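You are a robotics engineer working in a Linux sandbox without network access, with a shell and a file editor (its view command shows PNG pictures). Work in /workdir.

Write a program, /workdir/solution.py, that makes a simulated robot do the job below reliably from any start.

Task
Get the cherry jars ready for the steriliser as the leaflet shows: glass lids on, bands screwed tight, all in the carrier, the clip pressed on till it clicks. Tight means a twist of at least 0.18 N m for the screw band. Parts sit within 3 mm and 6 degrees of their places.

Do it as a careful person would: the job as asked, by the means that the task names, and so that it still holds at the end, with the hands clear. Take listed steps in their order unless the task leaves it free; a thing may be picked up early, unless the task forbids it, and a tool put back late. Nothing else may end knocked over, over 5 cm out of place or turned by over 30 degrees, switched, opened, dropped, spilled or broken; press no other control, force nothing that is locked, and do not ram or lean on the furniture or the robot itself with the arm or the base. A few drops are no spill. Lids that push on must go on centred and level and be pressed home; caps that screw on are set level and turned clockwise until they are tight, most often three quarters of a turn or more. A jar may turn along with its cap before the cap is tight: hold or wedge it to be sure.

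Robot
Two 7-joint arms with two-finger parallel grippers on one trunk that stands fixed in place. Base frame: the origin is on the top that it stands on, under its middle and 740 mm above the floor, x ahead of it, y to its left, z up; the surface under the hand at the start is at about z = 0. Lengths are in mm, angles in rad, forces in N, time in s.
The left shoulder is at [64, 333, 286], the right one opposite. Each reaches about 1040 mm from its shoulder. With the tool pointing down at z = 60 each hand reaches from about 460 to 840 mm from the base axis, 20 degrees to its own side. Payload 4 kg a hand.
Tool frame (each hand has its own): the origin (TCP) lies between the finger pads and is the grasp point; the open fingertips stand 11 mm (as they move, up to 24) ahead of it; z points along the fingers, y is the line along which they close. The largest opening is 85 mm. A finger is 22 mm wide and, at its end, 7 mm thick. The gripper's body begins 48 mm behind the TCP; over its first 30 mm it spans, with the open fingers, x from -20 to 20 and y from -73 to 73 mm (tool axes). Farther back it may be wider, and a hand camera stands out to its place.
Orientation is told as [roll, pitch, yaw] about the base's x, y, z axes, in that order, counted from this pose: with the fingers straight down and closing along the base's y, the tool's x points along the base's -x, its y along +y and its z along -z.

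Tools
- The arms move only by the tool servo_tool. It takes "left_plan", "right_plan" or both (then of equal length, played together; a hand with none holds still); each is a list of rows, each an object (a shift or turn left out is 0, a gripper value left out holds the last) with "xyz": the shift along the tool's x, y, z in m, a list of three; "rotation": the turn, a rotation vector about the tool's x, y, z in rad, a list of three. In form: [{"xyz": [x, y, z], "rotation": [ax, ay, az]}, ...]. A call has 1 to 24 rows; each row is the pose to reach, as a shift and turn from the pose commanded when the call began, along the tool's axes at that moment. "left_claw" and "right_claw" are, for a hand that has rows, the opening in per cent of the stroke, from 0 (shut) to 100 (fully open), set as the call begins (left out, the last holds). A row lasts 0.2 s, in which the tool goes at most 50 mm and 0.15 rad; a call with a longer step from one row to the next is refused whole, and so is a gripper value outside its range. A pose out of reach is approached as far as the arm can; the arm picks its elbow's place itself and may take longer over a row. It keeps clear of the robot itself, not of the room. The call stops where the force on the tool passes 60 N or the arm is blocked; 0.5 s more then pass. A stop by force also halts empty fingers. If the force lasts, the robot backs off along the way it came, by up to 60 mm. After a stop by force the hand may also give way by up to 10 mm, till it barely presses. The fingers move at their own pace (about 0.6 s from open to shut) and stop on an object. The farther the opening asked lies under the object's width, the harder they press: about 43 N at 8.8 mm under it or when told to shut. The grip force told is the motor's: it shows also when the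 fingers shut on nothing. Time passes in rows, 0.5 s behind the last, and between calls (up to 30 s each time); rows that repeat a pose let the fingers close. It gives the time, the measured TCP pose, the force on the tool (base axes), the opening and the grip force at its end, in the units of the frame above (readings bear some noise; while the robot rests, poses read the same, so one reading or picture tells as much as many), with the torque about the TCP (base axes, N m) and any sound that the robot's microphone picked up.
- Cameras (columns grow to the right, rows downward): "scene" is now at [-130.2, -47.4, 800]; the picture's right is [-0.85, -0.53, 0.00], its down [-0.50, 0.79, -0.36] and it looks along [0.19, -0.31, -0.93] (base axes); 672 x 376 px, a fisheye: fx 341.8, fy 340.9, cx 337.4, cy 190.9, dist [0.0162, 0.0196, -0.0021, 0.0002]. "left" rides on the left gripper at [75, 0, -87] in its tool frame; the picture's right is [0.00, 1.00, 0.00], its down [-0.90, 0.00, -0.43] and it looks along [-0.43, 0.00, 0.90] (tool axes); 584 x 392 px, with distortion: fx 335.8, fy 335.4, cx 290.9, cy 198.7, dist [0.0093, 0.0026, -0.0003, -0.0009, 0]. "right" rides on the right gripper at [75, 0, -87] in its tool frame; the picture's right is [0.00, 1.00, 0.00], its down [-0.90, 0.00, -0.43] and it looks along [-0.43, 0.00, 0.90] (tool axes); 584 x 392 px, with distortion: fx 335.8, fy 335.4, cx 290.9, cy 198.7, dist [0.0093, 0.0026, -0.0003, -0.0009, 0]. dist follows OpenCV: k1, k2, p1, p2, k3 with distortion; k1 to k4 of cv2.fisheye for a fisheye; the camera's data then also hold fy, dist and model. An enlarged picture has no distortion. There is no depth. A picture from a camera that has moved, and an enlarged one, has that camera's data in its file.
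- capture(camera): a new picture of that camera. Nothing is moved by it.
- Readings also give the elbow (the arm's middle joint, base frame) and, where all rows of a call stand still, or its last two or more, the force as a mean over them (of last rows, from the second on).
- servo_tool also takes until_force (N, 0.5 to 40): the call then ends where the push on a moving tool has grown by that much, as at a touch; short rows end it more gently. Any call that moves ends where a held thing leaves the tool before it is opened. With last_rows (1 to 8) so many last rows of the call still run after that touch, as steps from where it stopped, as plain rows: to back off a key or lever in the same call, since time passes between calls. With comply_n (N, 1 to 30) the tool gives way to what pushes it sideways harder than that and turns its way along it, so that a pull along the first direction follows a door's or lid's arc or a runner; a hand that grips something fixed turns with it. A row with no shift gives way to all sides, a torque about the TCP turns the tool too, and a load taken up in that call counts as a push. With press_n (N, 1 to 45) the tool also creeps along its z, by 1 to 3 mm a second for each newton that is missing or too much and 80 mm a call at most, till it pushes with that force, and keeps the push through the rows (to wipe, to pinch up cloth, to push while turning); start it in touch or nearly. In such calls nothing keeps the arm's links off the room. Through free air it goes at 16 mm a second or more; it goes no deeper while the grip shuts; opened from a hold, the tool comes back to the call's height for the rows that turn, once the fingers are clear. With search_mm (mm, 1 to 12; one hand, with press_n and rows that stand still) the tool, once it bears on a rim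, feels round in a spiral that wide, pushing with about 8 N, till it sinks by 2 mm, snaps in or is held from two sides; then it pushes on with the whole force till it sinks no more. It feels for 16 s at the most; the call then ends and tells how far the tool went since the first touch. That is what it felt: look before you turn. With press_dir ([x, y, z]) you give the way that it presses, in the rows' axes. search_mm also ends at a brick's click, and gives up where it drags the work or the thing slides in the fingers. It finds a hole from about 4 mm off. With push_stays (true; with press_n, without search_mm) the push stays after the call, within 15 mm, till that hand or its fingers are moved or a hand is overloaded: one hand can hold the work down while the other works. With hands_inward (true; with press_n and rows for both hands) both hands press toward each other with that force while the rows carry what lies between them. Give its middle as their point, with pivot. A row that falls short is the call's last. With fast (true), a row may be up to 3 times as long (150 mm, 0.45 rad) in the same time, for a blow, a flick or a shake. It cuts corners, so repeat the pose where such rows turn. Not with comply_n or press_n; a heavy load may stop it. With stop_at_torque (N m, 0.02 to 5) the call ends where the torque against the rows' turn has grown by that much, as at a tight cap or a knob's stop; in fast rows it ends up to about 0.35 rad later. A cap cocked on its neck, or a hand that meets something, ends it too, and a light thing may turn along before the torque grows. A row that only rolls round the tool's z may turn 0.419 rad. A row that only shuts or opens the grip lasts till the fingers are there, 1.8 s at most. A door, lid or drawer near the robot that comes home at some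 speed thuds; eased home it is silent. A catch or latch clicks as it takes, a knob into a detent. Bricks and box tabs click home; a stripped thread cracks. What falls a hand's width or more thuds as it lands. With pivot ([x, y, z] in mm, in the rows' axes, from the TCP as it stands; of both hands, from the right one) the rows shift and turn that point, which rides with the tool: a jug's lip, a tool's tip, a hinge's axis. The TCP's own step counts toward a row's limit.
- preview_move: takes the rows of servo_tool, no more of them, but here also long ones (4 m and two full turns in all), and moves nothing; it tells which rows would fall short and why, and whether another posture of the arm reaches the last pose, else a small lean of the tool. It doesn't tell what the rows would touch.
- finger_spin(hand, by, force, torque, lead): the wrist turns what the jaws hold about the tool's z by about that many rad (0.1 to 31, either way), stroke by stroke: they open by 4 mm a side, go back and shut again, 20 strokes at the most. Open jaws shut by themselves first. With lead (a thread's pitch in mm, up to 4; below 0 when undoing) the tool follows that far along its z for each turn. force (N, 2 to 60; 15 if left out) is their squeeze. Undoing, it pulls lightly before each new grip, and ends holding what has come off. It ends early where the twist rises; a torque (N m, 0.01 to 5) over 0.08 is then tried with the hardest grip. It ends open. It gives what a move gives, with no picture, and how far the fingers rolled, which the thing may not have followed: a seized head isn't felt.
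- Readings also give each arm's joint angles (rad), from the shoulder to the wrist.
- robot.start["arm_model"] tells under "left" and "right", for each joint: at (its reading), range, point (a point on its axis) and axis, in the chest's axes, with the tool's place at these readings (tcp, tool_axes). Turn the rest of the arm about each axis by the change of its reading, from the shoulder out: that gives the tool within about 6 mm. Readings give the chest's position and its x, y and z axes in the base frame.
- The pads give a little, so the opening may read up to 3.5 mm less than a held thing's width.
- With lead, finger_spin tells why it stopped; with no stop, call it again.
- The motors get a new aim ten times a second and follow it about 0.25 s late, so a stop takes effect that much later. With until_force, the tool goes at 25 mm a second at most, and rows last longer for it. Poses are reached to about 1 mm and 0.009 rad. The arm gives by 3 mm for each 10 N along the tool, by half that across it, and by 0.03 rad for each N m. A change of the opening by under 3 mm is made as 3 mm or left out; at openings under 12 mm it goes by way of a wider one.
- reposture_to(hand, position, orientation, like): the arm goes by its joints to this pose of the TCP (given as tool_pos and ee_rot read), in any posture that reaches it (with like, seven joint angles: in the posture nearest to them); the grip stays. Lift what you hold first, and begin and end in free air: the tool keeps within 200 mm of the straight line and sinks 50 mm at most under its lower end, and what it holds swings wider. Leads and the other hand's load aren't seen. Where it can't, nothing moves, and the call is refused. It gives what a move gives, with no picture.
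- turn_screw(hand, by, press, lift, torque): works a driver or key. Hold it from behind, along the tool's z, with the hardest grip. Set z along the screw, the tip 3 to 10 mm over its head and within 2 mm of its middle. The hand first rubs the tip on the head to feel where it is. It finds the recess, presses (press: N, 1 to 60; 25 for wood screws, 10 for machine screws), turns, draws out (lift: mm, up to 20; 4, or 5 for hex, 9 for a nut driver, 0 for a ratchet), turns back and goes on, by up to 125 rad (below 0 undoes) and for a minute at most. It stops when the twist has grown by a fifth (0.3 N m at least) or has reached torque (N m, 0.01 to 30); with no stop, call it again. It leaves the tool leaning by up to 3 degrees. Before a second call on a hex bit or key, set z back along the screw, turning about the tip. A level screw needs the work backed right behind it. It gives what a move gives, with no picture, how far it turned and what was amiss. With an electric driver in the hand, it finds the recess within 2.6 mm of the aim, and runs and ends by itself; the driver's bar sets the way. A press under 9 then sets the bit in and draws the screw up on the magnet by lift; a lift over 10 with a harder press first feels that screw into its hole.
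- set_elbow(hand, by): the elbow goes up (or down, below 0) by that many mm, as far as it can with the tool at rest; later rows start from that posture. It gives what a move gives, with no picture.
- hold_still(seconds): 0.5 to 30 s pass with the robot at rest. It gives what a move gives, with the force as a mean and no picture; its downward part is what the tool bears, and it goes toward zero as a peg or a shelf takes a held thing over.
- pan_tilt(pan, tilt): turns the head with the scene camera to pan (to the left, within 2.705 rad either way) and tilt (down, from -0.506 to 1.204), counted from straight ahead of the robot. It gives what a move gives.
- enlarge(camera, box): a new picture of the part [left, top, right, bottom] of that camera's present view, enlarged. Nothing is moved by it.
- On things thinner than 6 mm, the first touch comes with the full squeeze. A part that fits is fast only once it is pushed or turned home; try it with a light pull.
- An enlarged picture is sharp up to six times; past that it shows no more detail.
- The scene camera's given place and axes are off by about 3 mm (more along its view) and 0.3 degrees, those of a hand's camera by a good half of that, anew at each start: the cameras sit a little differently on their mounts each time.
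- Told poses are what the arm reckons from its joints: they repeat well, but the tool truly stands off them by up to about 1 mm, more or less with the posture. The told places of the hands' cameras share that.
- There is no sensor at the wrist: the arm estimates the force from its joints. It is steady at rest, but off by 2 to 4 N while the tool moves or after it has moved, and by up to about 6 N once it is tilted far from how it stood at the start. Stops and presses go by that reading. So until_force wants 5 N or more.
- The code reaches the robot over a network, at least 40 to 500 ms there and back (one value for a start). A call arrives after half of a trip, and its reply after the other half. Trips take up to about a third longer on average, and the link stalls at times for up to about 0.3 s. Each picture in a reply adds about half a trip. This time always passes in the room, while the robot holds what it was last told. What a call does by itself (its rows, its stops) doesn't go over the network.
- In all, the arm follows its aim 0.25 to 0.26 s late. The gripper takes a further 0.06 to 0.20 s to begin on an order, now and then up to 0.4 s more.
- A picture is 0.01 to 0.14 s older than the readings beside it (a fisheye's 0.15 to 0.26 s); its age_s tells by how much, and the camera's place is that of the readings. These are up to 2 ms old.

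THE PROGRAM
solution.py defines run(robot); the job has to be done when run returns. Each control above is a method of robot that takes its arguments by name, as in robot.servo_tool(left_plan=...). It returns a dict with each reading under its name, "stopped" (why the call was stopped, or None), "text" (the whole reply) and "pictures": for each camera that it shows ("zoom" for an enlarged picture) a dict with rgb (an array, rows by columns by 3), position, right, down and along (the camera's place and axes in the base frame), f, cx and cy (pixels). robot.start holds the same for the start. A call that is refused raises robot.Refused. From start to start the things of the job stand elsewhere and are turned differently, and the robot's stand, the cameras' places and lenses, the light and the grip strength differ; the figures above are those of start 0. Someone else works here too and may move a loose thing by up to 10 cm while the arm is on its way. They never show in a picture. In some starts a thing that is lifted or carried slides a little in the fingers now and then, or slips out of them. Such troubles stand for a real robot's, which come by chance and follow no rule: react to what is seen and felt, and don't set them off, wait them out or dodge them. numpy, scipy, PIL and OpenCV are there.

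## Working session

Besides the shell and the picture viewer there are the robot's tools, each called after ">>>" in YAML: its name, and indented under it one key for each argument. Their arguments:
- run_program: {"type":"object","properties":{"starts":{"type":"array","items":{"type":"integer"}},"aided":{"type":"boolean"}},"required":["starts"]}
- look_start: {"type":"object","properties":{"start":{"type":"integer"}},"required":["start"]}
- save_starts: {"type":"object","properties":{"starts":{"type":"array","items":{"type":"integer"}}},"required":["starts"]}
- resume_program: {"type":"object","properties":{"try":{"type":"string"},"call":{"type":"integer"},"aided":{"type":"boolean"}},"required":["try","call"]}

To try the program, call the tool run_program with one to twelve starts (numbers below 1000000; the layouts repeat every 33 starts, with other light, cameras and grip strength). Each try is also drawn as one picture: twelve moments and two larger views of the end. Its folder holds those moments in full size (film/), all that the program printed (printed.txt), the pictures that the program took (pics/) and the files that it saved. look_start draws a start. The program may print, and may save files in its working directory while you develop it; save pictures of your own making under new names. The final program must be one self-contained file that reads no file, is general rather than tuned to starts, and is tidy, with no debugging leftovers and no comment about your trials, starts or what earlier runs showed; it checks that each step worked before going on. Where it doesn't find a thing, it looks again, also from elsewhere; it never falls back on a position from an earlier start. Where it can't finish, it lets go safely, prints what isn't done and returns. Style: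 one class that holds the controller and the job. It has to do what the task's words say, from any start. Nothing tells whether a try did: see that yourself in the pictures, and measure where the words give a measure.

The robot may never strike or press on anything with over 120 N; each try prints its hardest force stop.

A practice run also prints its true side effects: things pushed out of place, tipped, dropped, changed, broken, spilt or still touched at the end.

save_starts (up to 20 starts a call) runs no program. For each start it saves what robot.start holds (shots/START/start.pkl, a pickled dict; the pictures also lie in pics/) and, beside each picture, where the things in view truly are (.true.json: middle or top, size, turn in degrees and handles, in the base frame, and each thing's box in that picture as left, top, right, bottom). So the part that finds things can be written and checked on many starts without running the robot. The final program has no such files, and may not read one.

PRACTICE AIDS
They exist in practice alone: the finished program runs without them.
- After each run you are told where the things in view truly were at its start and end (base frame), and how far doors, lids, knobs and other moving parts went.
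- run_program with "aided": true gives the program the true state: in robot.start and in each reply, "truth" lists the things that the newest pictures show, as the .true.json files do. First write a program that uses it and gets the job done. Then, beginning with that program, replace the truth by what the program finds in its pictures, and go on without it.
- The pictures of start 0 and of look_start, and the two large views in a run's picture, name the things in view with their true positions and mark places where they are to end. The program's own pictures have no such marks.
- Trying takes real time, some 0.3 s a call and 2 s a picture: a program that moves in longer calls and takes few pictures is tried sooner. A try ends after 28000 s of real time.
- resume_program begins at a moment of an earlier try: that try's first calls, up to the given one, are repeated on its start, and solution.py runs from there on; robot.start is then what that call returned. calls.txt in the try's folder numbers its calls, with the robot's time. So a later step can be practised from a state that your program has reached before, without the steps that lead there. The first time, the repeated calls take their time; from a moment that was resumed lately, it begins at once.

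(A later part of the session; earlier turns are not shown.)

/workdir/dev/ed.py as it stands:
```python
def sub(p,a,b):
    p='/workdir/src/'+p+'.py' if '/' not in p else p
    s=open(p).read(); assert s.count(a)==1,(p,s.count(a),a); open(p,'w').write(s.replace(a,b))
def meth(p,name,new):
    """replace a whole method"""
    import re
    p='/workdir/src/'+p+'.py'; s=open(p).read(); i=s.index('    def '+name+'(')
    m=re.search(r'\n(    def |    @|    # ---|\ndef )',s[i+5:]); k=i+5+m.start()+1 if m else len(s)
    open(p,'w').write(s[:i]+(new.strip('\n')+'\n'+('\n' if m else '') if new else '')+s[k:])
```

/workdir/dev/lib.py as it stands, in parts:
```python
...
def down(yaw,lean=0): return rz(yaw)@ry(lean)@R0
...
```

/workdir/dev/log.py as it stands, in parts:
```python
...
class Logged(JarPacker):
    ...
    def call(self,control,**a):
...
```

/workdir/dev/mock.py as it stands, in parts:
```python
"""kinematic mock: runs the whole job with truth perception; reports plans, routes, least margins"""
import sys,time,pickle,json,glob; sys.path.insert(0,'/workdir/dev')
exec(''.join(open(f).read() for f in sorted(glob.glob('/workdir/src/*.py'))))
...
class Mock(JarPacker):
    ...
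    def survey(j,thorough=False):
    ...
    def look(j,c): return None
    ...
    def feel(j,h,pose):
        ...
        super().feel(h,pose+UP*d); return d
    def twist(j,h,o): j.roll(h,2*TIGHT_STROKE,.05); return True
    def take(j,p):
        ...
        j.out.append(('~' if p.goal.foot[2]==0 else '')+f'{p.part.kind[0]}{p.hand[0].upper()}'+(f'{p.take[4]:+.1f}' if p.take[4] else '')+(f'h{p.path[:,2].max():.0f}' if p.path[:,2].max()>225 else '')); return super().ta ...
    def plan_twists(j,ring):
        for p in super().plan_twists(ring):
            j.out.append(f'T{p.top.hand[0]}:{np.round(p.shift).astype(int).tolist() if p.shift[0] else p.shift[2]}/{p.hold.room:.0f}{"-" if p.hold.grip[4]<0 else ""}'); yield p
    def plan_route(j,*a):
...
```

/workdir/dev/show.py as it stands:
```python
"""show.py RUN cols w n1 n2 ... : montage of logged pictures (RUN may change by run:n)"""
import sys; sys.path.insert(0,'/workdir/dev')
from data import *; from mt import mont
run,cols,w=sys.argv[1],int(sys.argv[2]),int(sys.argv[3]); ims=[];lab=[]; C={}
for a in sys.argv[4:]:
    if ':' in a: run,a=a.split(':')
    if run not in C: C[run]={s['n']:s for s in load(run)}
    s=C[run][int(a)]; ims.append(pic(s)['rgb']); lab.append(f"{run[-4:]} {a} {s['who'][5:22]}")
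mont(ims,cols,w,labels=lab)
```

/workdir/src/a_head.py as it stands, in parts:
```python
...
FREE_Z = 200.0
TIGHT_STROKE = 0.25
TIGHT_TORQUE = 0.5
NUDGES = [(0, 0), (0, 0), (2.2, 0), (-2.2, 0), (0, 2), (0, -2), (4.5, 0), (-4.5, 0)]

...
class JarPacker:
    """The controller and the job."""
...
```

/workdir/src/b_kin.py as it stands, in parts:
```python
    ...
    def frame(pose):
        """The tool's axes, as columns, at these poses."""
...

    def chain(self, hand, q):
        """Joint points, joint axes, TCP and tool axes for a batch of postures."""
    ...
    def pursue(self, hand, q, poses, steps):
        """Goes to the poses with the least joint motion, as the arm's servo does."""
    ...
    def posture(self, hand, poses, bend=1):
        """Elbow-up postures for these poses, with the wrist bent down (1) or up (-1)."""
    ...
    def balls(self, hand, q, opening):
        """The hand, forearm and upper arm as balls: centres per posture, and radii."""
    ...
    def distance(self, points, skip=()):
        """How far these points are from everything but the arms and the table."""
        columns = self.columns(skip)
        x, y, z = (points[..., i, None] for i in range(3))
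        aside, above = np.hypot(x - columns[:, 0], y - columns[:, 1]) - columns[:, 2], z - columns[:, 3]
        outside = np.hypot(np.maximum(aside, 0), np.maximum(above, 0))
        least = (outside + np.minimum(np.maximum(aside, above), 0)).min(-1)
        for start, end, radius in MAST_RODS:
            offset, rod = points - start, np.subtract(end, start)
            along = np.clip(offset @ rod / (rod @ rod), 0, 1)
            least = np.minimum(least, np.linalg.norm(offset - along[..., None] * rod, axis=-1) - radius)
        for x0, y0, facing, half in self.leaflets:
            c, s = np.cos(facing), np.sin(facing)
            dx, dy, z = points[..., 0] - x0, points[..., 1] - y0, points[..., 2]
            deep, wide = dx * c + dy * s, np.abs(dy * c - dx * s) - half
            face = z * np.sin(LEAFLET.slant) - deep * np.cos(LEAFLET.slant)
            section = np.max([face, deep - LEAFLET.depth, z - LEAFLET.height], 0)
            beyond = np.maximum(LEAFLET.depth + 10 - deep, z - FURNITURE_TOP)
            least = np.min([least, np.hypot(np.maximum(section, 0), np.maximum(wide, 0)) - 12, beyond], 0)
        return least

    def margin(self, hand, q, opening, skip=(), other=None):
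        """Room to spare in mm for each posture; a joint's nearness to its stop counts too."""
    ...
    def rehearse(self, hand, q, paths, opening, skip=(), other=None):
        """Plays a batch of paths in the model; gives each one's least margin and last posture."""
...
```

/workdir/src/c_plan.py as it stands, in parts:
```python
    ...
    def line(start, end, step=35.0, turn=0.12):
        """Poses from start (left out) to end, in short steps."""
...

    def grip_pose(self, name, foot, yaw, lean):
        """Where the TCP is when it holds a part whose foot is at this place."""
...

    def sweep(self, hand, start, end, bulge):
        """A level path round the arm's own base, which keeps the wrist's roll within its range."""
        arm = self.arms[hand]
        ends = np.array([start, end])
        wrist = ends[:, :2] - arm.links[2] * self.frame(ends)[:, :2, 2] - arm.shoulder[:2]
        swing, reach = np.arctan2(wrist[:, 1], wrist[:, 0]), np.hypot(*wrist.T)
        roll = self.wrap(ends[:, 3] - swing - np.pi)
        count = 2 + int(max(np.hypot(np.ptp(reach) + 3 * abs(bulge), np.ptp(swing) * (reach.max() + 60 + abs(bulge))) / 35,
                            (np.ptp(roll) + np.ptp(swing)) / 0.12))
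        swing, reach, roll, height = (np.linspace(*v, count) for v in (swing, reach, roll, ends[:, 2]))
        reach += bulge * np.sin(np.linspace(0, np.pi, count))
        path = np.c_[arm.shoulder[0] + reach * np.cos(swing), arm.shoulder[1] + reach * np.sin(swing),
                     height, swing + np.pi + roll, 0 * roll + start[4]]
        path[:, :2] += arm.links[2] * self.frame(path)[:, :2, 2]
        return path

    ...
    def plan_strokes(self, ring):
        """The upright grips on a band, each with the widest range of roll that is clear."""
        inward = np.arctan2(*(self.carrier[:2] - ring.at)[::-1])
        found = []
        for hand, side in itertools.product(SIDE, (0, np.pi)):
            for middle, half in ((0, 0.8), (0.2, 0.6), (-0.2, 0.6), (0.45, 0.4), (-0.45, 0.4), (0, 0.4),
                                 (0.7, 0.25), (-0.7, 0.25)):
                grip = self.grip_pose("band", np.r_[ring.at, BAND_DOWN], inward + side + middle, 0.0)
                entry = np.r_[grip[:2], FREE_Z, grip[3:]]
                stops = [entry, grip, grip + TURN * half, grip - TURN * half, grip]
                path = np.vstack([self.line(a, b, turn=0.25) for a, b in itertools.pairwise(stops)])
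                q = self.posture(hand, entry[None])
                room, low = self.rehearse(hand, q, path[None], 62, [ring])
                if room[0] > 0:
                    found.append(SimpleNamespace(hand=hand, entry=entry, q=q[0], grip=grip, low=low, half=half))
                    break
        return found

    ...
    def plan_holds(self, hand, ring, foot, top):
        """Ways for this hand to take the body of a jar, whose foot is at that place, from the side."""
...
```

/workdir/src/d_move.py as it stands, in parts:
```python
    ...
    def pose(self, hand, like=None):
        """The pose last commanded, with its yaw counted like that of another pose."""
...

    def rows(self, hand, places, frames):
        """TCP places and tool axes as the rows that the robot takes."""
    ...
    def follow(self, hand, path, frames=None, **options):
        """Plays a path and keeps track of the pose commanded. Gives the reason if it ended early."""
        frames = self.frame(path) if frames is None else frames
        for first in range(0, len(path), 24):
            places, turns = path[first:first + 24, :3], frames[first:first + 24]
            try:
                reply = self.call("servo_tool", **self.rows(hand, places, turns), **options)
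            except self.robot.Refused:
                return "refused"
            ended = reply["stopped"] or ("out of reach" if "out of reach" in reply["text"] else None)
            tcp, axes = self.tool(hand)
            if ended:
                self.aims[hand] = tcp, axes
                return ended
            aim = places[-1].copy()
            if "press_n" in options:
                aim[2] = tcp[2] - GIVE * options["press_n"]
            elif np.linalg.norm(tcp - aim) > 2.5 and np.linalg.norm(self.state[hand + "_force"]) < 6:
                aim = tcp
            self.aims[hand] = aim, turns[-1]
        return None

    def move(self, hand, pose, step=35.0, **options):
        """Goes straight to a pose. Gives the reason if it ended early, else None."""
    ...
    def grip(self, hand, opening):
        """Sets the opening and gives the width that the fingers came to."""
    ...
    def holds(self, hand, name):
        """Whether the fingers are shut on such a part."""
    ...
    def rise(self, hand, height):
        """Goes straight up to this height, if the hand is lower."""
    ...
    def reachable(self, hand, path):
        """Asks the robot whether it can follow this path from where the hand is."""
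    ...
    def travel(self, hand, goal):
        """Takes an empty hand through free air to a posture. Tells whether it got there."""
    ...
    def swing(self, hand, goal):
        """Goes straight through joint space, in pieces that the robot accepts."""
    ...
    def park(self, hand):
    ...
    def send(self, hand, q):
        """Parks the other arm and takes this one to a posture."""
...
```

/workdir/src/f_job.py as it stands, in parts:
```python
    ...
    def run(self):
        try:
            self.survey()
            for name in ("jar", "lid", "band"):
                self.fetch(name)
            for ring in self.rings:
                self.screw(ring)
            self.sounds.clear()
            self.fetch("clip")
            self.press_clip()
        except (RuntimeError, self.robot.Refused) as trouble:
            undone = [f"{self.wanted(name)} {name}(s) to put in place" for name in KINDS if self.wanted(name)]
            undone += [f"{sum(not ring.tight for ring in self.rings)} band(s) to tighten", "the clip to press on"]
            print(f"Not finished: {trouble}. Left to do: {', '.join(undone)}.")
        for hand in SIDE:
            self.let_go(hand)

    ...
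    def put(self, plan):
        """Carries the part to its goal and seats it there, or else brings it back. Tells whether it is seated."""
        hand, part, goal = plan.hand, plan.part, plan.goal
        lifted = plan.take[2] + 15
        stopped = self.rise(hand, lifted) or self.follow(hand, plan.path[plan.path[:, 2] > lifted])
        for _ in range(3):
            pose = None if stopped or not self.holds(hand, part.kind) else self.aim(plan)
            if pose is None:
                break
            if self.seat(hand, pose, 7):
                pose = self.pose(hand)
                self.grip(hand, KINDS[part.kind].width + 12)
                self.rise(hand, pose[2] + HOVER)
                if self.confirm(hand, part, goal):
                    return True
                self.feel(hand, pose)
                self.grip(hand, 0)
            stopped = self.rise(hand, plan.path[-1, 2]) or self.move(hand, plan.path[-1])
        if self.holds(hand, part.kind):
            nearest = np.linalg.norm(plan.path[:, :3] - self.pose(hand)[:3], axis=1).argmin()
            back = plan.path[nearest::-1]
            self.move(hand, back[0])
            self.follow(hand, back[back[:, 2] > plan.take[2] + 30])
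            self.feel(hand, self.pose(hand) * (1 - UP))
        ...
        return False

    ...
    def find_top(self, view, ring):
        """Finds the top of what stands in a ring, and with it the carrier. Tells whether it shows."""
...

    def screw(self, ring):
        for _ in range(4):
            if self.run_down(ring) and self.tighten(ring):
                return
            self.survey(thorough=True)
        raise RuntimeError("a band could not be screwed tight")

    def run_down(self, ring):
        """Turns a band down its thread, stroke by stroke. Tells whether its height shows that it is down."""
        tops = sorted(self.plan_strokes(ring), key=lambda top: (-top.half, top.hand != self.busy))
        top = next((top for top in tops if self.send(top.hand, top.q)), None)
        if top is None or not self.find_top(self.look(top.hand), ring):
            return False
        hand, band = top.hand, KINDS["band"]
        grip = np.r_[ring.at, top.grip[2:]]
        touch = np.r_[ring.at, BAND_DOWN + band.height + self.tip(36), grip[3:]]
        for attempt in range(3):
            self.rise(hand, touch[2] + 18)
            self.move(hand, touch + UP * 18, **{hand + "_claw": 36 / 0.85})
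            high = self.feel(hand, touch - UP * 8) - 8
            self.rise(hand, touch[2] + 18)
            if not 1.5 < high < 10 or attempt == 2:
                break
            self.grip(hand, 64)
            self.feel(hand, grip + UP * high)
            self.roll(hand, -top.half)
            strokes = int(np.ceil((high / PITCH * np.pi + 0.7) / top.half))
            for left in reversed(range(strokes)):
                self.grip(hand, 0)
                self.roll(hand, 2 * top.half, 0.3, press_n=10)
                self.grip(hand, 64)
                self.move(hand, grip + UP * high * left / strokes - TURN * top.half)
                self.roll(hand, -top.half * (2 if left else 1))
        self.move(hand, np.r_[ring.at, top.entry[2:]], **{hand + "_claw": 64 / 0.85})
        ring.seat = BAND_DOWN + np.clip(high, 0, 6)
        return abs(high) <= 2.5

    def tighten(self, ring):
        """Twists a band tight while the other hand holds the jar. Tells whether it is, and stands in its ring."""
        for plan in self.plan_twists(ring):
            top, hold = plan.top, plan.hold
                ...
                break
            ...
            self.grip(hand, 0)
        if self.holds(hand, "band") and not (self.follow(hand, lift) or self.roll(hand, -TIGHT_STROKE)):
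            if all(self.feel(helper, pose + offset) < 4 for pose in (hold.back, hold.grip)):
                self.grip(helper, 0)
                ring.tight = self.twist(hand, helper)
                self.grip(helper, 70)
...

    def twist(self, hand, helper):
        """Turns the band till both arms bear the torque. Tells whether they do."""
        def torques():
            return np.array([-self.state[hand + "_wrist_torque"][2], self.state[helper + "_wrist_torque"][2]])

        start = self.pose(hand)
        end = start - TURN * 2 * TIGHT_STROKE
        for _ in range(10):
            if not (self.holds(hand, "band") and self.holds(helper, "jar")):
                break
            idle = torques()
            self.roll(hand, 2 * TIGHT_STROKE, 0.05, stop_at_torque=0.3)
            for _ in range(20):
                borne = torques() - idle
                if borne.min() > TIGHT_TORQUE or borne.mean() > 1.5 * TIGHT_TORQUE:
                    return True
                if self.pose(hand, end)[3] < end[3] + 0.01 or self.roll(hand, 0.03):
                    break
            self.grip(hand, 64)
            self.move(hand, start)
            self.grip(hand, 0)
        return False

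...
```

>>> resume_program:
  try: "026_start125"
  call: 202
  aided: true

```text
start 125: the program ran to its end; ended at 379 s after 13 calls; force stops 0; side effects: none; picture: runs/028_start125/film.png
truly, at the start (base frame, mm): jar carrier middle [272.0, 100.0, 57.0], turned -67.0 degrees; cherry jar middle [386.0, 428.0, 39.0], turned -57.0 degrees; glass lid middle [448.0, 13.0, 7.0], turned 57.0 degrees; cherry jar middle [272.0, 325.0, 39.0], turned 21.0 degrees; glass lid middle [241.0, -76.0, 7.0], turned 112.0 degrees; cherry jar middle [430.0, 270.0, 39.0], turned 127.0 degrees; glass lid middle [281.0, -157.0, 7.0], turned -13.0 degrees; screw band middle [361.0, -71.0, 11.0], turned -168.0 degrees; screw band middle [338.0, -234.0, 11.0], turned 19.0 degrees; screw band middle [72.0, -213.0, 11.0], turned 96.0 degrees; spring clip middle [587.0, -182.0, 14.0], turned 120.0 degrees; jar leaflet middle [606.0, 126.0, 133.0], turned -83.0 degrees
truly, at the end (base frame, mm): jar carrier middle [272.0, 100.0, 57.0], turned -66.0 degrees; cherry jar middle [235.0, 129.0, 43.0], turned -125.0 degrees; glass lid middle [316.0, 121.0, 83.0], turned 63.0 degrees; cherry jar middle [266.0, 52.0, 43.0], turned -85.0 degrees; glass lid middle [267.0, 52.0, 83.0], turned 22.0 degrees; cherry jar middle [315.0, 120.0, 43.0], turned 106.0 degrees; glass lid middle [235.0, 129.0, 83.0], turned -4.0 degrees; screw band middle [266.0, 52.0, 81.0], turned -97.0 degrees; screw band middle [315.0, 120.0, 88.0], turned 38.0 degrees; screw band middle [235.0, 129.0, 88.0], turned 137.0 degrees; spring clip middle [587.0, -182.0, 14.0], turned 120.0 degrees; jar leaflet middle [606.0, 126.0, 133.0], turned -83.0 degrees
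approached as far as the arm can: row 1 (row 1: the arm would meet the robot's body; short by 0.0 mm and 0.401 rad)"]
1.6/4 372.5 [1.874, 1.049, 1.773, 2.11, -1.025, 1.463, 1.936] [-37.0, -25.0, 490.0] [265.9, 52.0, 141.7] [1.2, -1.3, -0.9] None ["left hand out of reach, approached as far as the arm can: row 1 (row 1: the arm would meet the robot's body; short by 0.0 mm and 0.401 rad)"]
-1.6/4 373.3 [1.874, 1.049, 1.773, 2.11, -1.025, 1.463, 1.936] [-37.0, -25.0, 490.0] [265.9, 52.0, 141.7] [1.2, -1.3, -0.9] None ["left hand out of reach, approached as far as the arm can: row 1 (row 1: the arm would meet the robot's body; short by 0.0 mm and 0.401 rad)"]
1.6/6 374.1 [1.874, 1.049, 1.773, 2.11, -1.025, 1.463, 1.936] [-37.0, -25.0, 490.0] [265.9, 52.0, 141.7] [1.3, -1.3, -0.9] None ["left hand out of reach, approached as far as the arm can: row 1 (row 1: the arm would meet the robot's body; short by 0.0 mm and 0.262 rad)"]
-1.6/6 374.8 [1.874, 1.049, 1.773, 2.11, -1.025, 1.463, 1.936] [-37.0, -25.0, 490.0] [265.9, 52.0, 141.7] [1.2, -1.4, -0.9] None ["left hand out of reach, approached as far as the arm can: row 1 (row 1: the arm would meet the robot's body; short by 0.0 mm and 0.262 rad)"]
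1.6/12 375.6 [1.874, 1.049, 1.773, 2.11, -1.025, 1.463, 1.936] [-37.0, -25.0, 490.0] [265.9, 52.0, 141.7] [1.1, -1.4, -0.8] None ["left hand out of reach, approached as far as the arm can: row 1 (row 1: the arm would meet the robot's body; short by 0.0 mm and 0.14 rad)"]
-1.6/12 376.4 [1.874, 1.049, 1.773, 2.11, -1.025, 1.463, 1.936] [-37.0, -25.0, 490.0] [265.9, 52.0, 141.7] [1.2, -1.4, -0.9] None ["left hand out of reach, approached as far as the arm can: row 1 (row 1: the arm would meet the robot's body; short by 0.0 mm and 0.14 rad)"]
1.6/6 press 377.4 [1.874, 1.049, 1.773, 2.11, -1.025, 1.463, 1.936] [-37.0, -25.0, 490.0] [265.9, 52.0, 141.7] [1.2, -1.4, -0.9] None ["left hand out of reach, approached as far as the arm can: row 1 (row 1: the arm would meet the robot's body; short by 0.0 mm and 0.262 rad)"]
-1.6/4 378.2 [1.874, 1.049, 1.773, 2.11, -1.025, 1.463, 1.936] [-37.0, -25.0, 490.0] [265.9, 52.0, 141.7] [1.2, -1.3, -0.8] None ["left hand out of reach, approached as far as the arm can: row 1 (row 1: the arm would meet the robot's body; short by 0.0 mm and 0.401 rad)"]
elbow 379.1 [1.874, 1.049, 1.773, 2.11, -1.025, 1.463, 1.936] [-37.0, -25.0, 490.0] [265.9, 52.0, 141.7] [1.2, -1.4, -0.8] None ['left hand out of reach, approached as far as the arm can: row 1']
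```

```bash
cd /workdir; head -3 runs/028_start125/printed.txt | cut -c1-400
cat > solution.py <<'E'
import numpy as np
def run(robot):
    f=open('o.txt','w')
    def p(n,r): print(n,r['time'],r['left_joint angles'],r['left_tool_pos'],r['left_ee_rot'],r['stopped'],[l for l in r['text'].split('\n') if not l.startswith(('right_','chest','left_','time','head','left joints'))],file=f,flush=True)
    def home(z): p('home',robot.reposture_to(hand='left',position=[266,52,z],orientation=[0,0,1.464],like=[0.949, 0.223, 0.0, 1.983, -0.005, 0.937, 0.759]))
    def roll(a,n,**k): return robot.servo_tool(left_plan=[{"rotation":[0,0,float(x)]} for x in np.linspace(0,a,n+1)[1:]],**k)
    home(260)
    p('-.8/2',roll(-.8,2))
    p('1.6/4',roll(1.6,4)); p('-1.6/4',roll(-1.6,4))
    p('1.6/6',roll(1.6,6)); p('-1.6/6',roll(-1.6,6))
    p('1.6/12',roll(1.6,12)); p('-1.6/12',roll(-1.6,12))
    for i in range(2):
        p('1.6/6 press',roll(1.6,6,press_n=10)); p('-1.6/4',roll(-1.6,4))
    p('elbow',robot.set_elbow(hand='left',by=100))
    p('elbow',robot.set_elbow(hand='left',by=100))
    p('.8/2',roll(.8,2))
    home(200)
E
```

```text
elbow 369.1 [1.868, 1.066, 1.759, 2.122, -1.045, 1.454, 1.948] [-36.0, -29.0, 484.0] [266.1, 51.8, 133.1] [0.2, -1.7, -0.3] None ['left hand out of reach, approached as far as the arm can: row 1']
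elbow 370.0 [1.868, 1.065, 1.759, 2.122, -1.045, 1.454, 1.948] [-36.0, -29.0, 484.0] [266.0, 51.8, 133.1] [0.2, -1.7, -0.3] None ['left hand out of reach, approached as far as the arm can: row 1']
up 370.9 [1.874, 1.049, 1.773, 2.11, -1.025, 1.463, 1.936] [-38.0, -25.0, 490.1] [265.8, 51.9, 141.8] [1.2, -1.3, -0.9] None ["left hand out of reach, approached as far as the arm can: row 1 (row 1: the arm would meet the robot's body; short by 31.0 mm and 0.0 rad)"]
```

>>> run_program:
  starts: [125]
  aided: true

```text
start 125: the program ran to its end; ended at 37 s after 16 calls; force stops 0; side effects: none; picture: runs/029_start125/film.png
truly, at the start (base frame, mm): jar carrier middle [272.0, 100.0, 57.0], turned -67.0 degrees; cherry jar middle [386.0, 428.0, 39.0], turned -57.0 degrees; glass lid middle [448.0, 13.0, 7.0], turned 57.0 degrees; cherry jar middle [272.0, 325.0, 39.0], turned 21.0 degrees; glass lid middle [241.0, -76.0, 7.0], turned 112.0 degrees; cherry jar middle [430.0, 270.0, 39.0], turned 127.0 degrees; glass lid middle [281.0, -157.0, 7.0], turned -13.0 degrees; screw band middle [361.0, -71.0, 11.0], turned -168.0 degrees; screw band middle [338.0, -234.0, 11.0], turned 19.0 degrees; screw band middle [72.0, -213.0, 11.0], turned 96.0 degrees; spring clip middle [587.0, -182.0, 14.0], turned 120.0 degrees; jar leaflet middle [606.0, 126.0, 133.0], turned -83.0 degrees
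truly, at the end (base frame, mm): jar carrier middle [272.0, 100.0, 57.0], turned -67.0 degrees; cherry jar middle [386.0, 428.0, 39.0], turned -57.0 degrees; glass lid middle [448.0, 13.0, 7.0], turned 57.0 degrees; cherry jar middle [272.0, 325.0, 39.0], turned 21.0 degrees; glass lid middle [241.0, -76.0, 7.0], turned 112.0 degrees; cherry jar middle [430.0, 270.0, 39.0], turned 127.0 degrees; glass lid middle [281.0, -157.0, 7.0], turned -13.0 degrees; screw band middle [361.0, -71.0, 11.0], turned -168.0 degrees; screw band middle [338.0, -234.0, 11.0], turned 19.0 degrees; screw band middle [72.0, -213.0, 11.0], turned 96.0 degrees; spring clip middle [587.0, -182.0, 14.0], turned 120.0 degrees; jar leaflet middle [606.0, 126.0, 133.0], turned -83.0 degrees
```

```bash
cd /workdir && cat runs/029_start125/o.txt | cut -c1-260
```

```text
home 5.6 [0.894, 0.147, -0.045, 1.859, 0.01, 1.136, 0.735] [265.9, 52.0, 260.2] [-0.002, -0.002, 1.464] None []
-.8/2 6.9 [1.365, 0.148, 0.504, 1.874, -0.08, 1.141, 0.045] [265.7, 52.6, 259.8] [0.002, -0.002, 2.266] None []
1.6/4 8.9 [0.456, 0.183, -0.557, 1.847, 0.108, 1.14, 1.428] [265.8, 52.4, 260.1] [0.0, -0.002, 0.663] None []
-1.6/4 10.9 [1.367, 0.148, 0.504, 1.873, -0.079, 1.141, 0.04] [265.8, 52.2, 259.9] [0.0, -0.002, 2.269] None []
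1.6/6 12.9 [0.449, 0.183, -0.565, 1.847, 0.112, 1.14, 1.428] [266.1, 52.2, 260.3] [-0.002, -0.004, 0.66] None []
-1.6/6 15.1 [1.37, 0.148, 0.515, 1.876, -0.087, 1.138, 0.052] [265.9, 52.1, 259.4] [0.005, 0.0, 2.265] None []
1.6/12 18.1 [1.164, 0.143, 0.271, 1.869, -0.04, 1.134, 1.602] [266.4, 51.8, 259.6] [-0.002, 0.0, 0.658] None []
-1.6/12 21.1 [1.326, 0.148, 0.464, 1.873, -0.077, 1.14, 0.042] [266.2, 52.2, 259.6] [0.004, -0.002, 2.264] None []
1.6/6 press 24.0 [1.096, 0.183, 0.199, 1.937, -0.044, 1.026, 1.606] [266.1, 52.1, 226.2] [0.002, 0.002, 0.658] None []
-1.6/4 25.9 [1.95, 0.396, 1.37, 1.958, -0.433, 1.136, 0.468] [265.8, 51.3, 227.4] [0.003, 0.002, 2.27] None []
1.6/6 press 28.9 [1.569, 0.271, 0.796, 2.005, -0.237, 0.962, 1.824] [265.7, 52.1, 198.6] [0.001, 0.003, 0.663] None []
-1.6/4 30.8 [1.957, 0.757, 1.695, 2.021, -0.784, 1.326, 0.892] [265.9, 51.5, 197.9] [0.0, 0.005, 2.267] None []
elbow 32.9 [1.738, 0.325, 1.031, 2.009, -0.33, 0.99, 0.335] [266.1, 52.0, 198.7] [-0.004, -0.002, 2.264] None []
elbow 34.2 [1.616, 0.281, 0.855, 2.007, -0.255, 0.963, 0.243] [266.0, 52.0, 198.6] [-0.004, -0.002, 2.264] None ['left hand out of reach, approached as far as the arm can: row 1']
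.8/2 35.4 [1.136, 0.223, 0.248, 1.995, -0.065, 0.93, 0.826] [266.2, 52.0, 198.6] [-0.003, 0.0, 1.461] None []
home 36.9 [0.939, 0.222, 0.009, 1.984, 0.0, 0.932, 0.745] [266.0, 51.8, 199.8] [-0.002, 0.0, 1.466] None []
```

```bash
cd /workdir; grep -n -B3 -A2 REFUSED runs/026_start126/log.txt | head -24 | cut -c1-260;  grep -n -B2 -A2 REFUSED runs/026_start127/log.txt | head -24 | cut -c1-260
```

```text
359-SPOT confirm band ok con 0.68 col 1.00 moved [0.3, 0.2] true ([-1.3, -0.5, 0.5], 0, -151.0)
360-RESULT confirm 
361-RESULT put band 
362:248 call<swing<travel<send reposture_to REFUSED it found no way there; nothing moved
363-249 479s call<rise<travel<send L 3 {} [157.6, -243.1, 300.4] [0.0, 0.33, 1.775] F [0.5, -0.9, -0.6] Tz 0.06 0.05 w 66.3 
364:250 call<swing<travel<send reposture_to REFUSED it found no way there; nothing moved
365-251 480s call<rise<travel<send L 2 {} [157.8, -243.3, 380.0] [0.0, 0.33, 1.775] F [1.4, -1.7, -1.2] Tz 0.23 0.05 w 66.3 
366:252 call<swing<travel<send reposture_to REFUSED it found no way there; nothing moved
367-253 482s call<swing<travel<send L 0 {} [194.8, -251.9, 258.6] [-0.023, 0.14, 1.628] F [0.6, -1.4, -0.3] Tz -0.1 0.05 w 66.3 
368:254 call<swing<travel<send reposture_to REFUSED it found no way there; nothing moved
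369-255 482s call<rise<travel<send L 1 {} [194.4, -251.5, 299.7] [-0.024, 0.142, 1.628] F [0.7, -2.0, -1.1] Tz 0.01 0.05 w 66.3 
370-256 484s call<swing<travel<send L 0 {} [190.5, -252.7, 258.5] [-0.054, 0.134, 1.391] F [0.0, -0.9, -0.7] Tz 0.12 0.07 w 66.3 
371:257 call<swing<travel<send reposture_to REFUSED it found no way there; nothing moved
372-258 485s call<rise<travel<send L 3 {} [190.3, -252.5, 379.7] [-0.054, 0.136, 1.391] F [0.7, -1.5, -0.4] Tz 0.09 0.05 w 66.3 
373:259 call<swing<travel<send reposture_to REFUSED it found no way there; nothing moved
374-EVENT fail run_down 
375-EVENT survey screw
--
407-TABLE 13 5s car [ 150.41 -201.16   -1.37] [('clip', [360.0, -251.0], 0.67)] [[-174.06, 578.21, 0.74, 225.0], [373.42, -32.47, 0.72, 210.0]] 40
408-ODD []
409-289 540s call<swing<travel<send L 0 {} [492.0, 65.4, 327.9] [0.005, 0.002, 2.838] F [0.0, -1.1, -0.2] Tz 0.13 0.1 w 85.1 
410:290 call<swing<travel<send reposture_to REFUSED it found no way there; nothing moved
411:291 call<swing<travel<send reposture_to REFUSED it found no way there; nothing moved
412-292 541s call<rise<travel<send L 2 {} [491.4, 65.8, 380.2] [0.007, 0.004, 2.839] F [-0.3, -1.8, -0.2] Tz -0.11 0.1 w 85.1 
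146-RESULT confirm 
147-RESULT put lid 
148:95 call<swing<travel<send<approach reposture_to REFUSED it found no way there; nothing moved
149-96 176s call<rise<travel<send<approach L 3 {} [341.4, -164.2, 300.9] [0.0, -0.004, 0.211] F [0.3, -0.4, 1.0] Tz 0.02 0.0 w 58.0 
150:97 call<swing<travel<send<approach reposture_to REFUSED it found no way there; nothing moved
151-98 178s call<rise<travel<send<approach L 2 {} [341.8, -163.9, 380.2] [0.0, -0.002, 0.211] F [-0.5, -0.7, 0.9] Tz 0.09 0.0 w 58.0 
152:99 call<swing<travel<send<approach reposture_to REFUSED it found no way there; nothing moved
153-100 187s call<swing<travel<send<approach L 0 {} [157.7, -287.5, 200.3] [0.004, -0.328, 3.136] F [-0.2, -1.2, 1.1] Tz 0.09 -0.01 w 58.0 
154-101 call<reachable<approach<fetch preview_move {} ['every row is in reach']
```

```bash
cd /workdir && cat src/*.py > solution.py && cat >> solution.py <<'E'


def run(robot):
    j=JarPacker(robot); f=open('o.txt','w'); j.park('right'); j.park('left'); j.clutter=[]
    j.grip('left',64)
    B=np.array([60,-330.])
    for phi in (0.3,0.7,1.3):
      u=np.array([np.cos(phi),np.sin(phi)])
      for rel in (0,.8,1.57,2.4,3.14,-.8):
        p0=np.r_[B+u*230,250,phi+rel,0]
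        q=j.posture('left',p0[None])[0]
        if np.abs(q[6])>2.9 or not j.travel('left',q): print(phi,rel,'skip',file=f); continue
        out=[]
        for z in (98,200,300):
            D=np.arange(205,89,-5.); P=np.array([np.r_[B+u*d,z,phi+rel,0] for d in D])
            t=j.call('preview_move',**j.rows('left',P[:,:3],j.frame(P)))['text']
            m=re.search(r'short: row (\d+)',t); mine=j.margin('left',j.posture('left',P),64)
            out.append(f"z{z}: robot {D[int(m[1])-1] if m else 0:.0f} {t[t.find('(row'):][8:50] if m else ''} mine {D[np.argmax(mine<=0)] if (mine<=0).any() else 0:.0f}")
        print(phi,rel,' | '.join(out),file=f,flush=True)
    u=np.array([np.cos(.7),np.sin(.7)])
    for rel in (0,1.0,3.14):
        j.travel('left',j.posture('left',np.r_[B+u*230,230,.7+rel,0][None])[0])
        for d in range(200,100,-10):
            q=j.posture('left',np.r_[B+u*d,230,.7+rel,0][None])
            if j.margin('left',q,64)[0]<-5 or not j.swing('left',q[0]): print('reposture',rel,d,j.margin('left',q,64),file=f,flush=True); break
E
```

```text
(no output)
```

>>> run_program:
  starts: [125]
  aided: true

```text
start 125: the program ran to its end; ended at 144 s after 104 calls; force stops 0; side effects: none; picture: runs/030_start125/film.png
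truly, at the start (base frame, mm): jar carrier middle [272.0, 100.0, 57.0], turned -67.0 degrees; cherry jar middle [386.0, 428.0, 39.0], turned -57.0 degrees; glass lid middle [448.0, 13.0, 7.0], turned 57.0 degrees; cherry jar middle [272.0, 325.0, 39.0], turned 21.0 degrees; glass lid middle [241.0, -76.0, 7.0], turned 112.0 degrees; cherry jar middle [430.0, 270.0, 39.0], turned 127.0 degrees; glass lid middle [281.0, -157.0, 7.0], turned -13.0 degrees; screw band middle [361.0, -71.0, 11.0], turned -168.0 degrees; screw band middle [338.0, -234.0, 11.0], turned 19.0 degrees; screw band middle [72.0, -213.0, 11.0], turned 96.0 degrees; spring clip middle [587.0, -182.0, 14.0], turned 120.0 degrees; jar leaflet middle [606.0, 126.0, 133.0], turned -83.0 degrees
truly, at the end (base frame, mm): jar carrier middle [272.0, 100.0, 57.0], turned -67.0 degrees; cherry jar middle [386.0, 428.0, 39.0], turned -57.0 degrees; glass lid middle [448.0, 13.0, 7.0], turned 57.0 degrees; cherry jar middle [272.0, 325.0, 39.0], turned 21.0 degrees; glass lid middle [241.0, -76.0, 7.0], turned 112.0 degrees; cherry jar middle [430.0, 270.0, 39.0], turned 127.0 degrees; glass lid middle [281.0, -157.0, 7.0], turned -13.0 degrees; screw band middle [361.0, -71.0, 11.0], turned -168.0 degrees; screw band middle [338.0, -234.0, 11.0], turned 19.0 degrees; screw band middle [72.0, -213.0, 11.0], turned 96.0 degrees; spring clip middle [587.0, -182.0, 14.0], turned 120.0 degrees
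```

```bash
cd /workdir && cat runs/030_start125/o.txt | sed 's/the arm would meet the//g; s/short by[^m]*m\?m\?//g' | cut -c1-260
```

```text
0.3 0 z98: robot 150   robot's body; shor mine 155 | z200: robot 160   other arm; short b mine 150 | z300: robot 110   other arm; short b mine 145
0.3 0.8 z98: robot 135   other arm; short b mine 135 | z200: robot 110   other arm; short b mine 135 | z300: robot 110   other arm; short b mine 135
0.3 1.57 z98: robot 120   robot's body; shor mine 125 | z200: robot 130   other arm; short b mine 125 | z300: robot 115   other arm; short b mine 120
0.3 2.4 z98: robot 100   other arm; short b mine 100 | z200: robot 110   other arm; short b mine 100 | z300: robot 90   other arm; short b mine 100
0.3 3.14 z98: robot 105   robot's body; shor mine 110 | z200: robot 115   other arm; short b mine 110 | z300: robot 0  mine 100
0.3 -0.8 z98: robot 135   other arm; short b mine 135 | z200: robot 115   other arm; short b mine 120 | z300: robot 95   other arm; short b mine 115
0.7 0 z98: robot 150   robot's body; shor mine 155 | z200: robot 160   other arm; short b mine 150 | z300: robot 95   other arm; short b mine 135
0.7 0.8 z98: robot 135   other arm; short b mine 135 | z200: robot 115   other arm; short b mine 125 | z300: robot 95   other arm; short b mine 120
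0.7 1.57 z98: robot 120   robot's body; shor mine 125 | z200: robot 130   other arm; short b mine 125 | z300: robot 115   other arm; short b mine 115
0.7 2.4 z98: robot 100   other arm; short b mine 100 | z200: robot 105   other arm; short b mine 100 | z300: robot 95   other arm; short b mine 95
0.7 3.14 z98: robot 105   robot's body; shor mine 110 | z200: robot 115   other arm; short b mine 110 | z300: robot 0  mine 95
0.7 -0.8 z98: robot 135   other arm; short b mine 135 | z200: robot 110   other arm; short b mine 115 | z300: robot 95   other arm; short b mine 100
1.3 0 z98: robot 145   robot's body; shor mine 155 | z200: robot 155   other arm; short b mine 150 | z300: robot 90   other arm; short b mine 130
1.3 0.8 z98: robot 130   other arm; short b mine 135 | z200: robot 110   other arm; short b mine 115 | z300: robot 0  mine 105
1.3 1.57 z98: robot 115   robot's body; shor mine 125 | z200: robot 125   other arm; short b mine 125 | z300: robot 110   other arm; short b mine 105
1.3 2.4 z98: robot 95   other arm; short b mine 100 | z200: robot 105   other arm; short b mine 100 | z300: robot 90   other arm; short b mine 0
1.3 3.14 z98: robot 105   robot's body; shor mine 110 | z200: robot 110   other arm; short b mine 110 | z300: robot 0  mine 90
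1.3 -0.8 z98: robot 125   other arm; short b mine 135 | z200: robot 105   other arm; short b mine 115 | z300: robot 95   other arm; short b mine 95
reposture 0 150 [11.2082194]
reposture 1.0 120 [-0.45205732]
reposture 3.14 110 [11.48671026]
```

```bash
cd /workdir; cat > /tmp/p.py <<'E'
import sys; sys.path.insert(0,'/workdir/dev')
from ed import *
sub('b_kin','''        for start, end, radius in MAST_RODS:
''','''        shoulders = [(arm.shoulder - [0, 0, 75], arm.shoulder, 68) for arm in self.arms.values()]
        for start, end, radius in MAST_RODS + shoulders:
''')
sub('c_plan','''    def sweep(self''','''    def orbit(self, pose, angle, turn=0.12):
        """The path that turns a gripped band about its own axis; an angle above 0 is clockwise from above."""
        path = self.line(pose, pose - TURN * angle, turn=turn)
        path[:, :3] += KINDS["band"].depth * (self.frame(pose)[:, 2] - self.frame(path)[..., 2])
        return path

    def sweep(self''')
meth('c_plan','plan_strokes','''
    def plan_strokes(self, ring, leans):
        """Grips on a band, each with the widest range of turn that is clear, the widest first."""
        inward = np.arctan2(*(self.carrier[:2] - ring.at)[::-1])
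        found = []
        for hand, lean, side in itertools.product(SIDE, leans, (0, np.pi)):
            for middle, half in STROKES:
                grip = self.grip_pose("band", np.r_[ring.at, BAND_DOWN], inward + side + middle, float(lean))
                entry = np.r_[grip[:2], FREE_Z, grip[3:]]
                there, back = (self.orbit(grip, angle, 0.25) for angle in (-half, half))
                path = np.vstack([self.line(entry, grip), there, there[::-1], back, back[::-1], grip])
                q = self.posture(hand, entry[None])
                room, low = self.rehearse(hand, q, path[None], 62, [ring])
                if room[0] > 0:
                    found.append(SimpleNamespace(hand=hand, entry=entry, q=q[0], grip=grip, low=low, half=half))
                    break
        return sorted(found, key=lambda top: (-top.half, top.hand != self.busy))
''')
meth('c_plan','plan_twists','''
    def plan_twists(self, ring, leans):
        """Yields ways to tighten a band with one hand while the other holds the jar.

        Where the second hand can't get at the jar in its ring, the first one lifts it.
        """
        tops = self.plan_strokes(ring, leans)
        open_air = np.array([320.0, 0.0]) - ring.at
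        for shift in (0, 0, 0), (0, 0, 50), (0, 0, 105), (0, 0, 160), (*(open_air / 2), 160), (*open_air, 160), (*open_air, 260):
            options = []
            for top, roll in itertools.product(tops, (0, -0.5, 0.5, -1.1, 1.1)):
                if shift[2] == 0 and abs(roll) + TIGHT_STROKE > top.half:
                    continue
                raised, end = top.grip + UP * shift[2], top.grip + [*shift, 0, 0]
                lift = np.vstack([self.line(top.grip, raised), self.line(raised, end), self.orbit(end, roll - TIGHT_STROKE)])
                room, high = self.rehearse(top.hand, top.low, lift[None], 62, [ring])
                if room[0] <= 0:
                    continue
                turned = np.vstack([lift[-1], self.orbit(lift[-1], 2 * TIGHT_STROKE, 0.3)])
                stroke = self.pursue(top.hand, np.repeat(high, len(turned), 0), turned, 5)[0]
                if self.margin(top.hand, stroke, 62, [ring]).min() <= 0:
                    continue
                centres, radii = self.balls(top.hand, stroke, 62)
                swept = centres.reshape(1, -1, 3), np.tile(radii, len(stroke))
                for cost, hold in self.plan_holds(OTHER[top.hand], ring, np.add((*ring.at, 4), shift), swept):
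                    cost += abs(roll) + 3 * (top.hand != self.busy)
                    options.append((cost, SimpleNamespace(top=top, lift=lift, hold=hold, shift=shift)))
            for _, plan in sorted(options, key=lambda option: option[0])[:4]:
                helper = OTHER[plan.top.hand]
                waiting = self.balls(plan.top.hand, plan.top.q[None], 62)
                if self.plan_route(helper, self.parked[helper], plan.hold.q, waiting):
                    yield plan
''')
sub('a_head','''TIGHT_STROKE = 0.25
TIGHT_TORQUE = 0.5
''','''# Ranges of turn for a hand on a band, counted from facing the carrier's post: middle and half width.
STROKES = ((0, 0.8), (0.2, 0.6), (-0.2, 0.6), (0.45, 0.4), (-0.45, 0.4), (0, 0.4), (0.7, 0.25), (-0.7, 0.25))
STROKE_LEANS = ((0,), (0.17, -0.17), (0.33, -0.33))
TIGHT_STROKE = 0.25
TIGHT_TORQUE = 0.6
''')
meth('d_move','roll','''
    def roll(self, hand, angle, **options):
        return self.follow(hand, self.orbit(self.pose(hand), angle), **options)
''')
sub('d_move','''            try:
                reply = self.call("servo_tool", **self.rows''','''            if "press_n" in options:
                options["press_dir"] = (-self.aims[hand][1][2]).tolist()
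            try:
                reply = self.call("servo_tool", **self.rows''')
meth('f_job','screw','''
    def screw(self, ring):
        for _ in range(5):
            if ring.tight or self.run_down(ring) and self.tighten(ring):
                return
            self.survey(thorough=True)
        raise RuntimeError("a band could not be screwed tight")
''')
meth('f_job','run_down','''
    def run_down(self, ring):
        """Turns a band down its thread, stroke by stroke. Tells whether its height shows that it is down."""
        tops = (top for leans in STROKE_LEANS for top in self.plan_strokes(ring, leans))
        top = next((top for top in tops if self.send(top.hand, top.q) and self.reachable(top.hand, top.path)), None)
        if top is None or not self.find_top(self.look(top.hand), ring):
            return False
        hand, (yaw, lean) = top.hand, top.grip[3:]
        touch = np.r_[ring.at, BAND_DOWN + KINDS["band"].height + 11 * abs(lean), yaw, lean]
        touch[:3] -= self.tip(36) * self.frame(touch)[:, 2]
        for attempt in range(3):
            self.rise(hand, touch[2] + 18)
            self.move(hand, touch + UP * 18, **{hand + "_claw": 36 / 0.85})
            high = self.feel(hand, touch - UP * 8) - 8
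            self.rise(hand, touch[2] + 18)
            self.grip(hand, 64)
            if not 1.5 < high < 10 or attempt == 2:
                break
            self.feel(hand, self.grip_pose("band", np.r_[ring.at, BAND_DOWN + high], yaw, lean))
            self.roll(hand, -top.half)
            strokes = int(np.ceil((high / PITCH * np.pi + 0.7) / top.half))
            for left in reversed(range(strokes)):
                self.grip(hand, 0)
                self.roll(hand, 2 * top.half, press_n=10)
                self.grip(hand, 64)
                self.move(hand, self.grip_pose("band", np.r_[ring.at, BAND_DOWN + high * left / strokes], yaw - top.half, lean))
                self.roll(hand, -top.half * (2 if left else 1))
        self.rise(hand, top.entry[2])
        ring.seat = BAND_DOWN + np.clip(high, 0, 6)
        return abs(high) <= 2.5
''')
sub('c_plan','grip=grip, low=low, half=half))','grip=grip, low=low, half=half, path=path))')
sub('f_job','for plan in self.plan_twists(ring):','for plan in itertools.chain(*(self.plan_twists(ring, leans) for leans in STROKE_LEANS)):')
sub('f_job','not (self.follow(hand, lift) or self.roll(hand, -TIGHT_STROKE)):','not self.follow(hand, lift):')
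sub('f_job','''                self.grip(helper, 0)
                ring.tight''','''                ring.tight''')
meth('f_job','twist','''
    def twist(self, hand, helper):
        """Shuts the helper on the jar and turns the band till the arms bear the torque. Tells whether they do."""
        def torques():
            return np.array([self.state[hand + "_wrist_torque"][2], -self.state[helper + "_wrist_torque"][2]])

        idle = torques()
        self.grip(helper, 0)
        for _ in range(10):
            if not (self.holds(hand, "band") and self.holds(helper, "jar")):
                break
            for _ in range(14):
                self.roll(hand, TIGHT_STROKE / 7)
                borne = torques() - idle
                if borne.mean() > TIGHT_TORQUE and borne.min() > TIGHT_TORQUE / 2:
                    return True
            self.grip(hand, 64)
            self.roll(hand, -2 * TIGHT_STROKE)
            self.grip(hand, 0)
        return False
''')
sub('f_job','''        lifted = plan.take[2] + 15
        stopped = self.rise(hand, lifted) or self.follow(hand, plan.path[plan.path[:, 2] > lifted])
''','''        stopped = self.follow(hand, plan.path)
''')
sub('/workdir/dev/mock.py','''def plan_twists(j,ring):
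        for p in super().plan_twists(ring):
            j.out.append(f'T{p.top.hand[0]}:''','''def plan_twists(j,ring,leans):
        for p in super().plan_twists(ring,leans):
            j.out.append(f'T{p.top.hand[0]}{p.top.grip[4] or ""}:''')
sub('/workdir/dev/mock.py','j.roll(h,2*TIGHT_STROKE,.05)','j.roll(h,2*TIGHT_STROKE)')
E
python /tmp/p.py && git log --oneline 2>/dev/null | head -3; (OMP_NUM_THREADS=1 python dev/mock.py 19 & OMP_NUM_THREADS=1 python dev/mock.py 27; wait)
```

```text
27 jL jL-0.2 noroute noroute jL+0.3h281 lL+0.2 lR-0.3 ~lR lL-0.2 bL bR-0.3 bL+0.3 Tl:50/4 Tl:105/18- noroute noroute noroute noroute noroute noroute Tl:105/11- cL | 909s cpu12
19 jR noroute jR+0.2 jL-0.3h281 lL-0.2 lL+0.3 lL-0.3 bR bR bR-0.2 Tr:105/13- Tr:[129, -156, 260]/19- Tr:[176, -223, 260]/19- cR | 801s cpu13
```

```bash
cd /workdir && mkdir -p bak && cp -r src bak/src_ctx6a; grep -n 'PIC\|TABLE' runs/026_start123/log.txt | head -12 | cut -c1-420; python dev/show.py 026_start123 2 672 $(grep 'PIC scene' runs/026_start123/log.txt | head -2 | cut -d' ' -f1)
```

```text
5:4 call<look<calibrate<survey<survey PIC left
8:7 call<look<calibrate<survey<survey PIC right
9:8 call<look<survey<survey PIC left
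10:9 call<look<survey<survey PIC right
12:11 call<look<look_round<survey<survey PIC scene
14:13 call<look<look_round<survey<survey PIC scene
16:15 call<look<look_round<survey<survey PIC scene
18:TABLE 5 4s car [ 2.7388e+02 -6.4740e+01 -6.0000e-02] [('band', [476.0, -105.0], 0.82), ('band', [395.0, -447.0], 0.8), ('clip', [325.0, -287.0], 0.64), ('jar', [203.0, 117.0], 0.63), ('jar', [565.0, 118.0], 0.63), ('lid', [247.0, -425.0], 0.56), ('lid', [165.0, -358.0], 0.55), ('lid', [100.0, -143.0], 0.52), ('band', [262.0, -536.0], 0.52)] [[675.99, 630.74, -0.14, 230.0], [564.14, -164.82, -0.12, 215.0]] 27
20:17 call<look<survey<survey PIC right
22:19 call<look<look_round<survey<survey PIC scene
24:21 call<look<look_round<survey<survey PIC scene
26:23 call<look<look_round<survey<survey PIC scene
```

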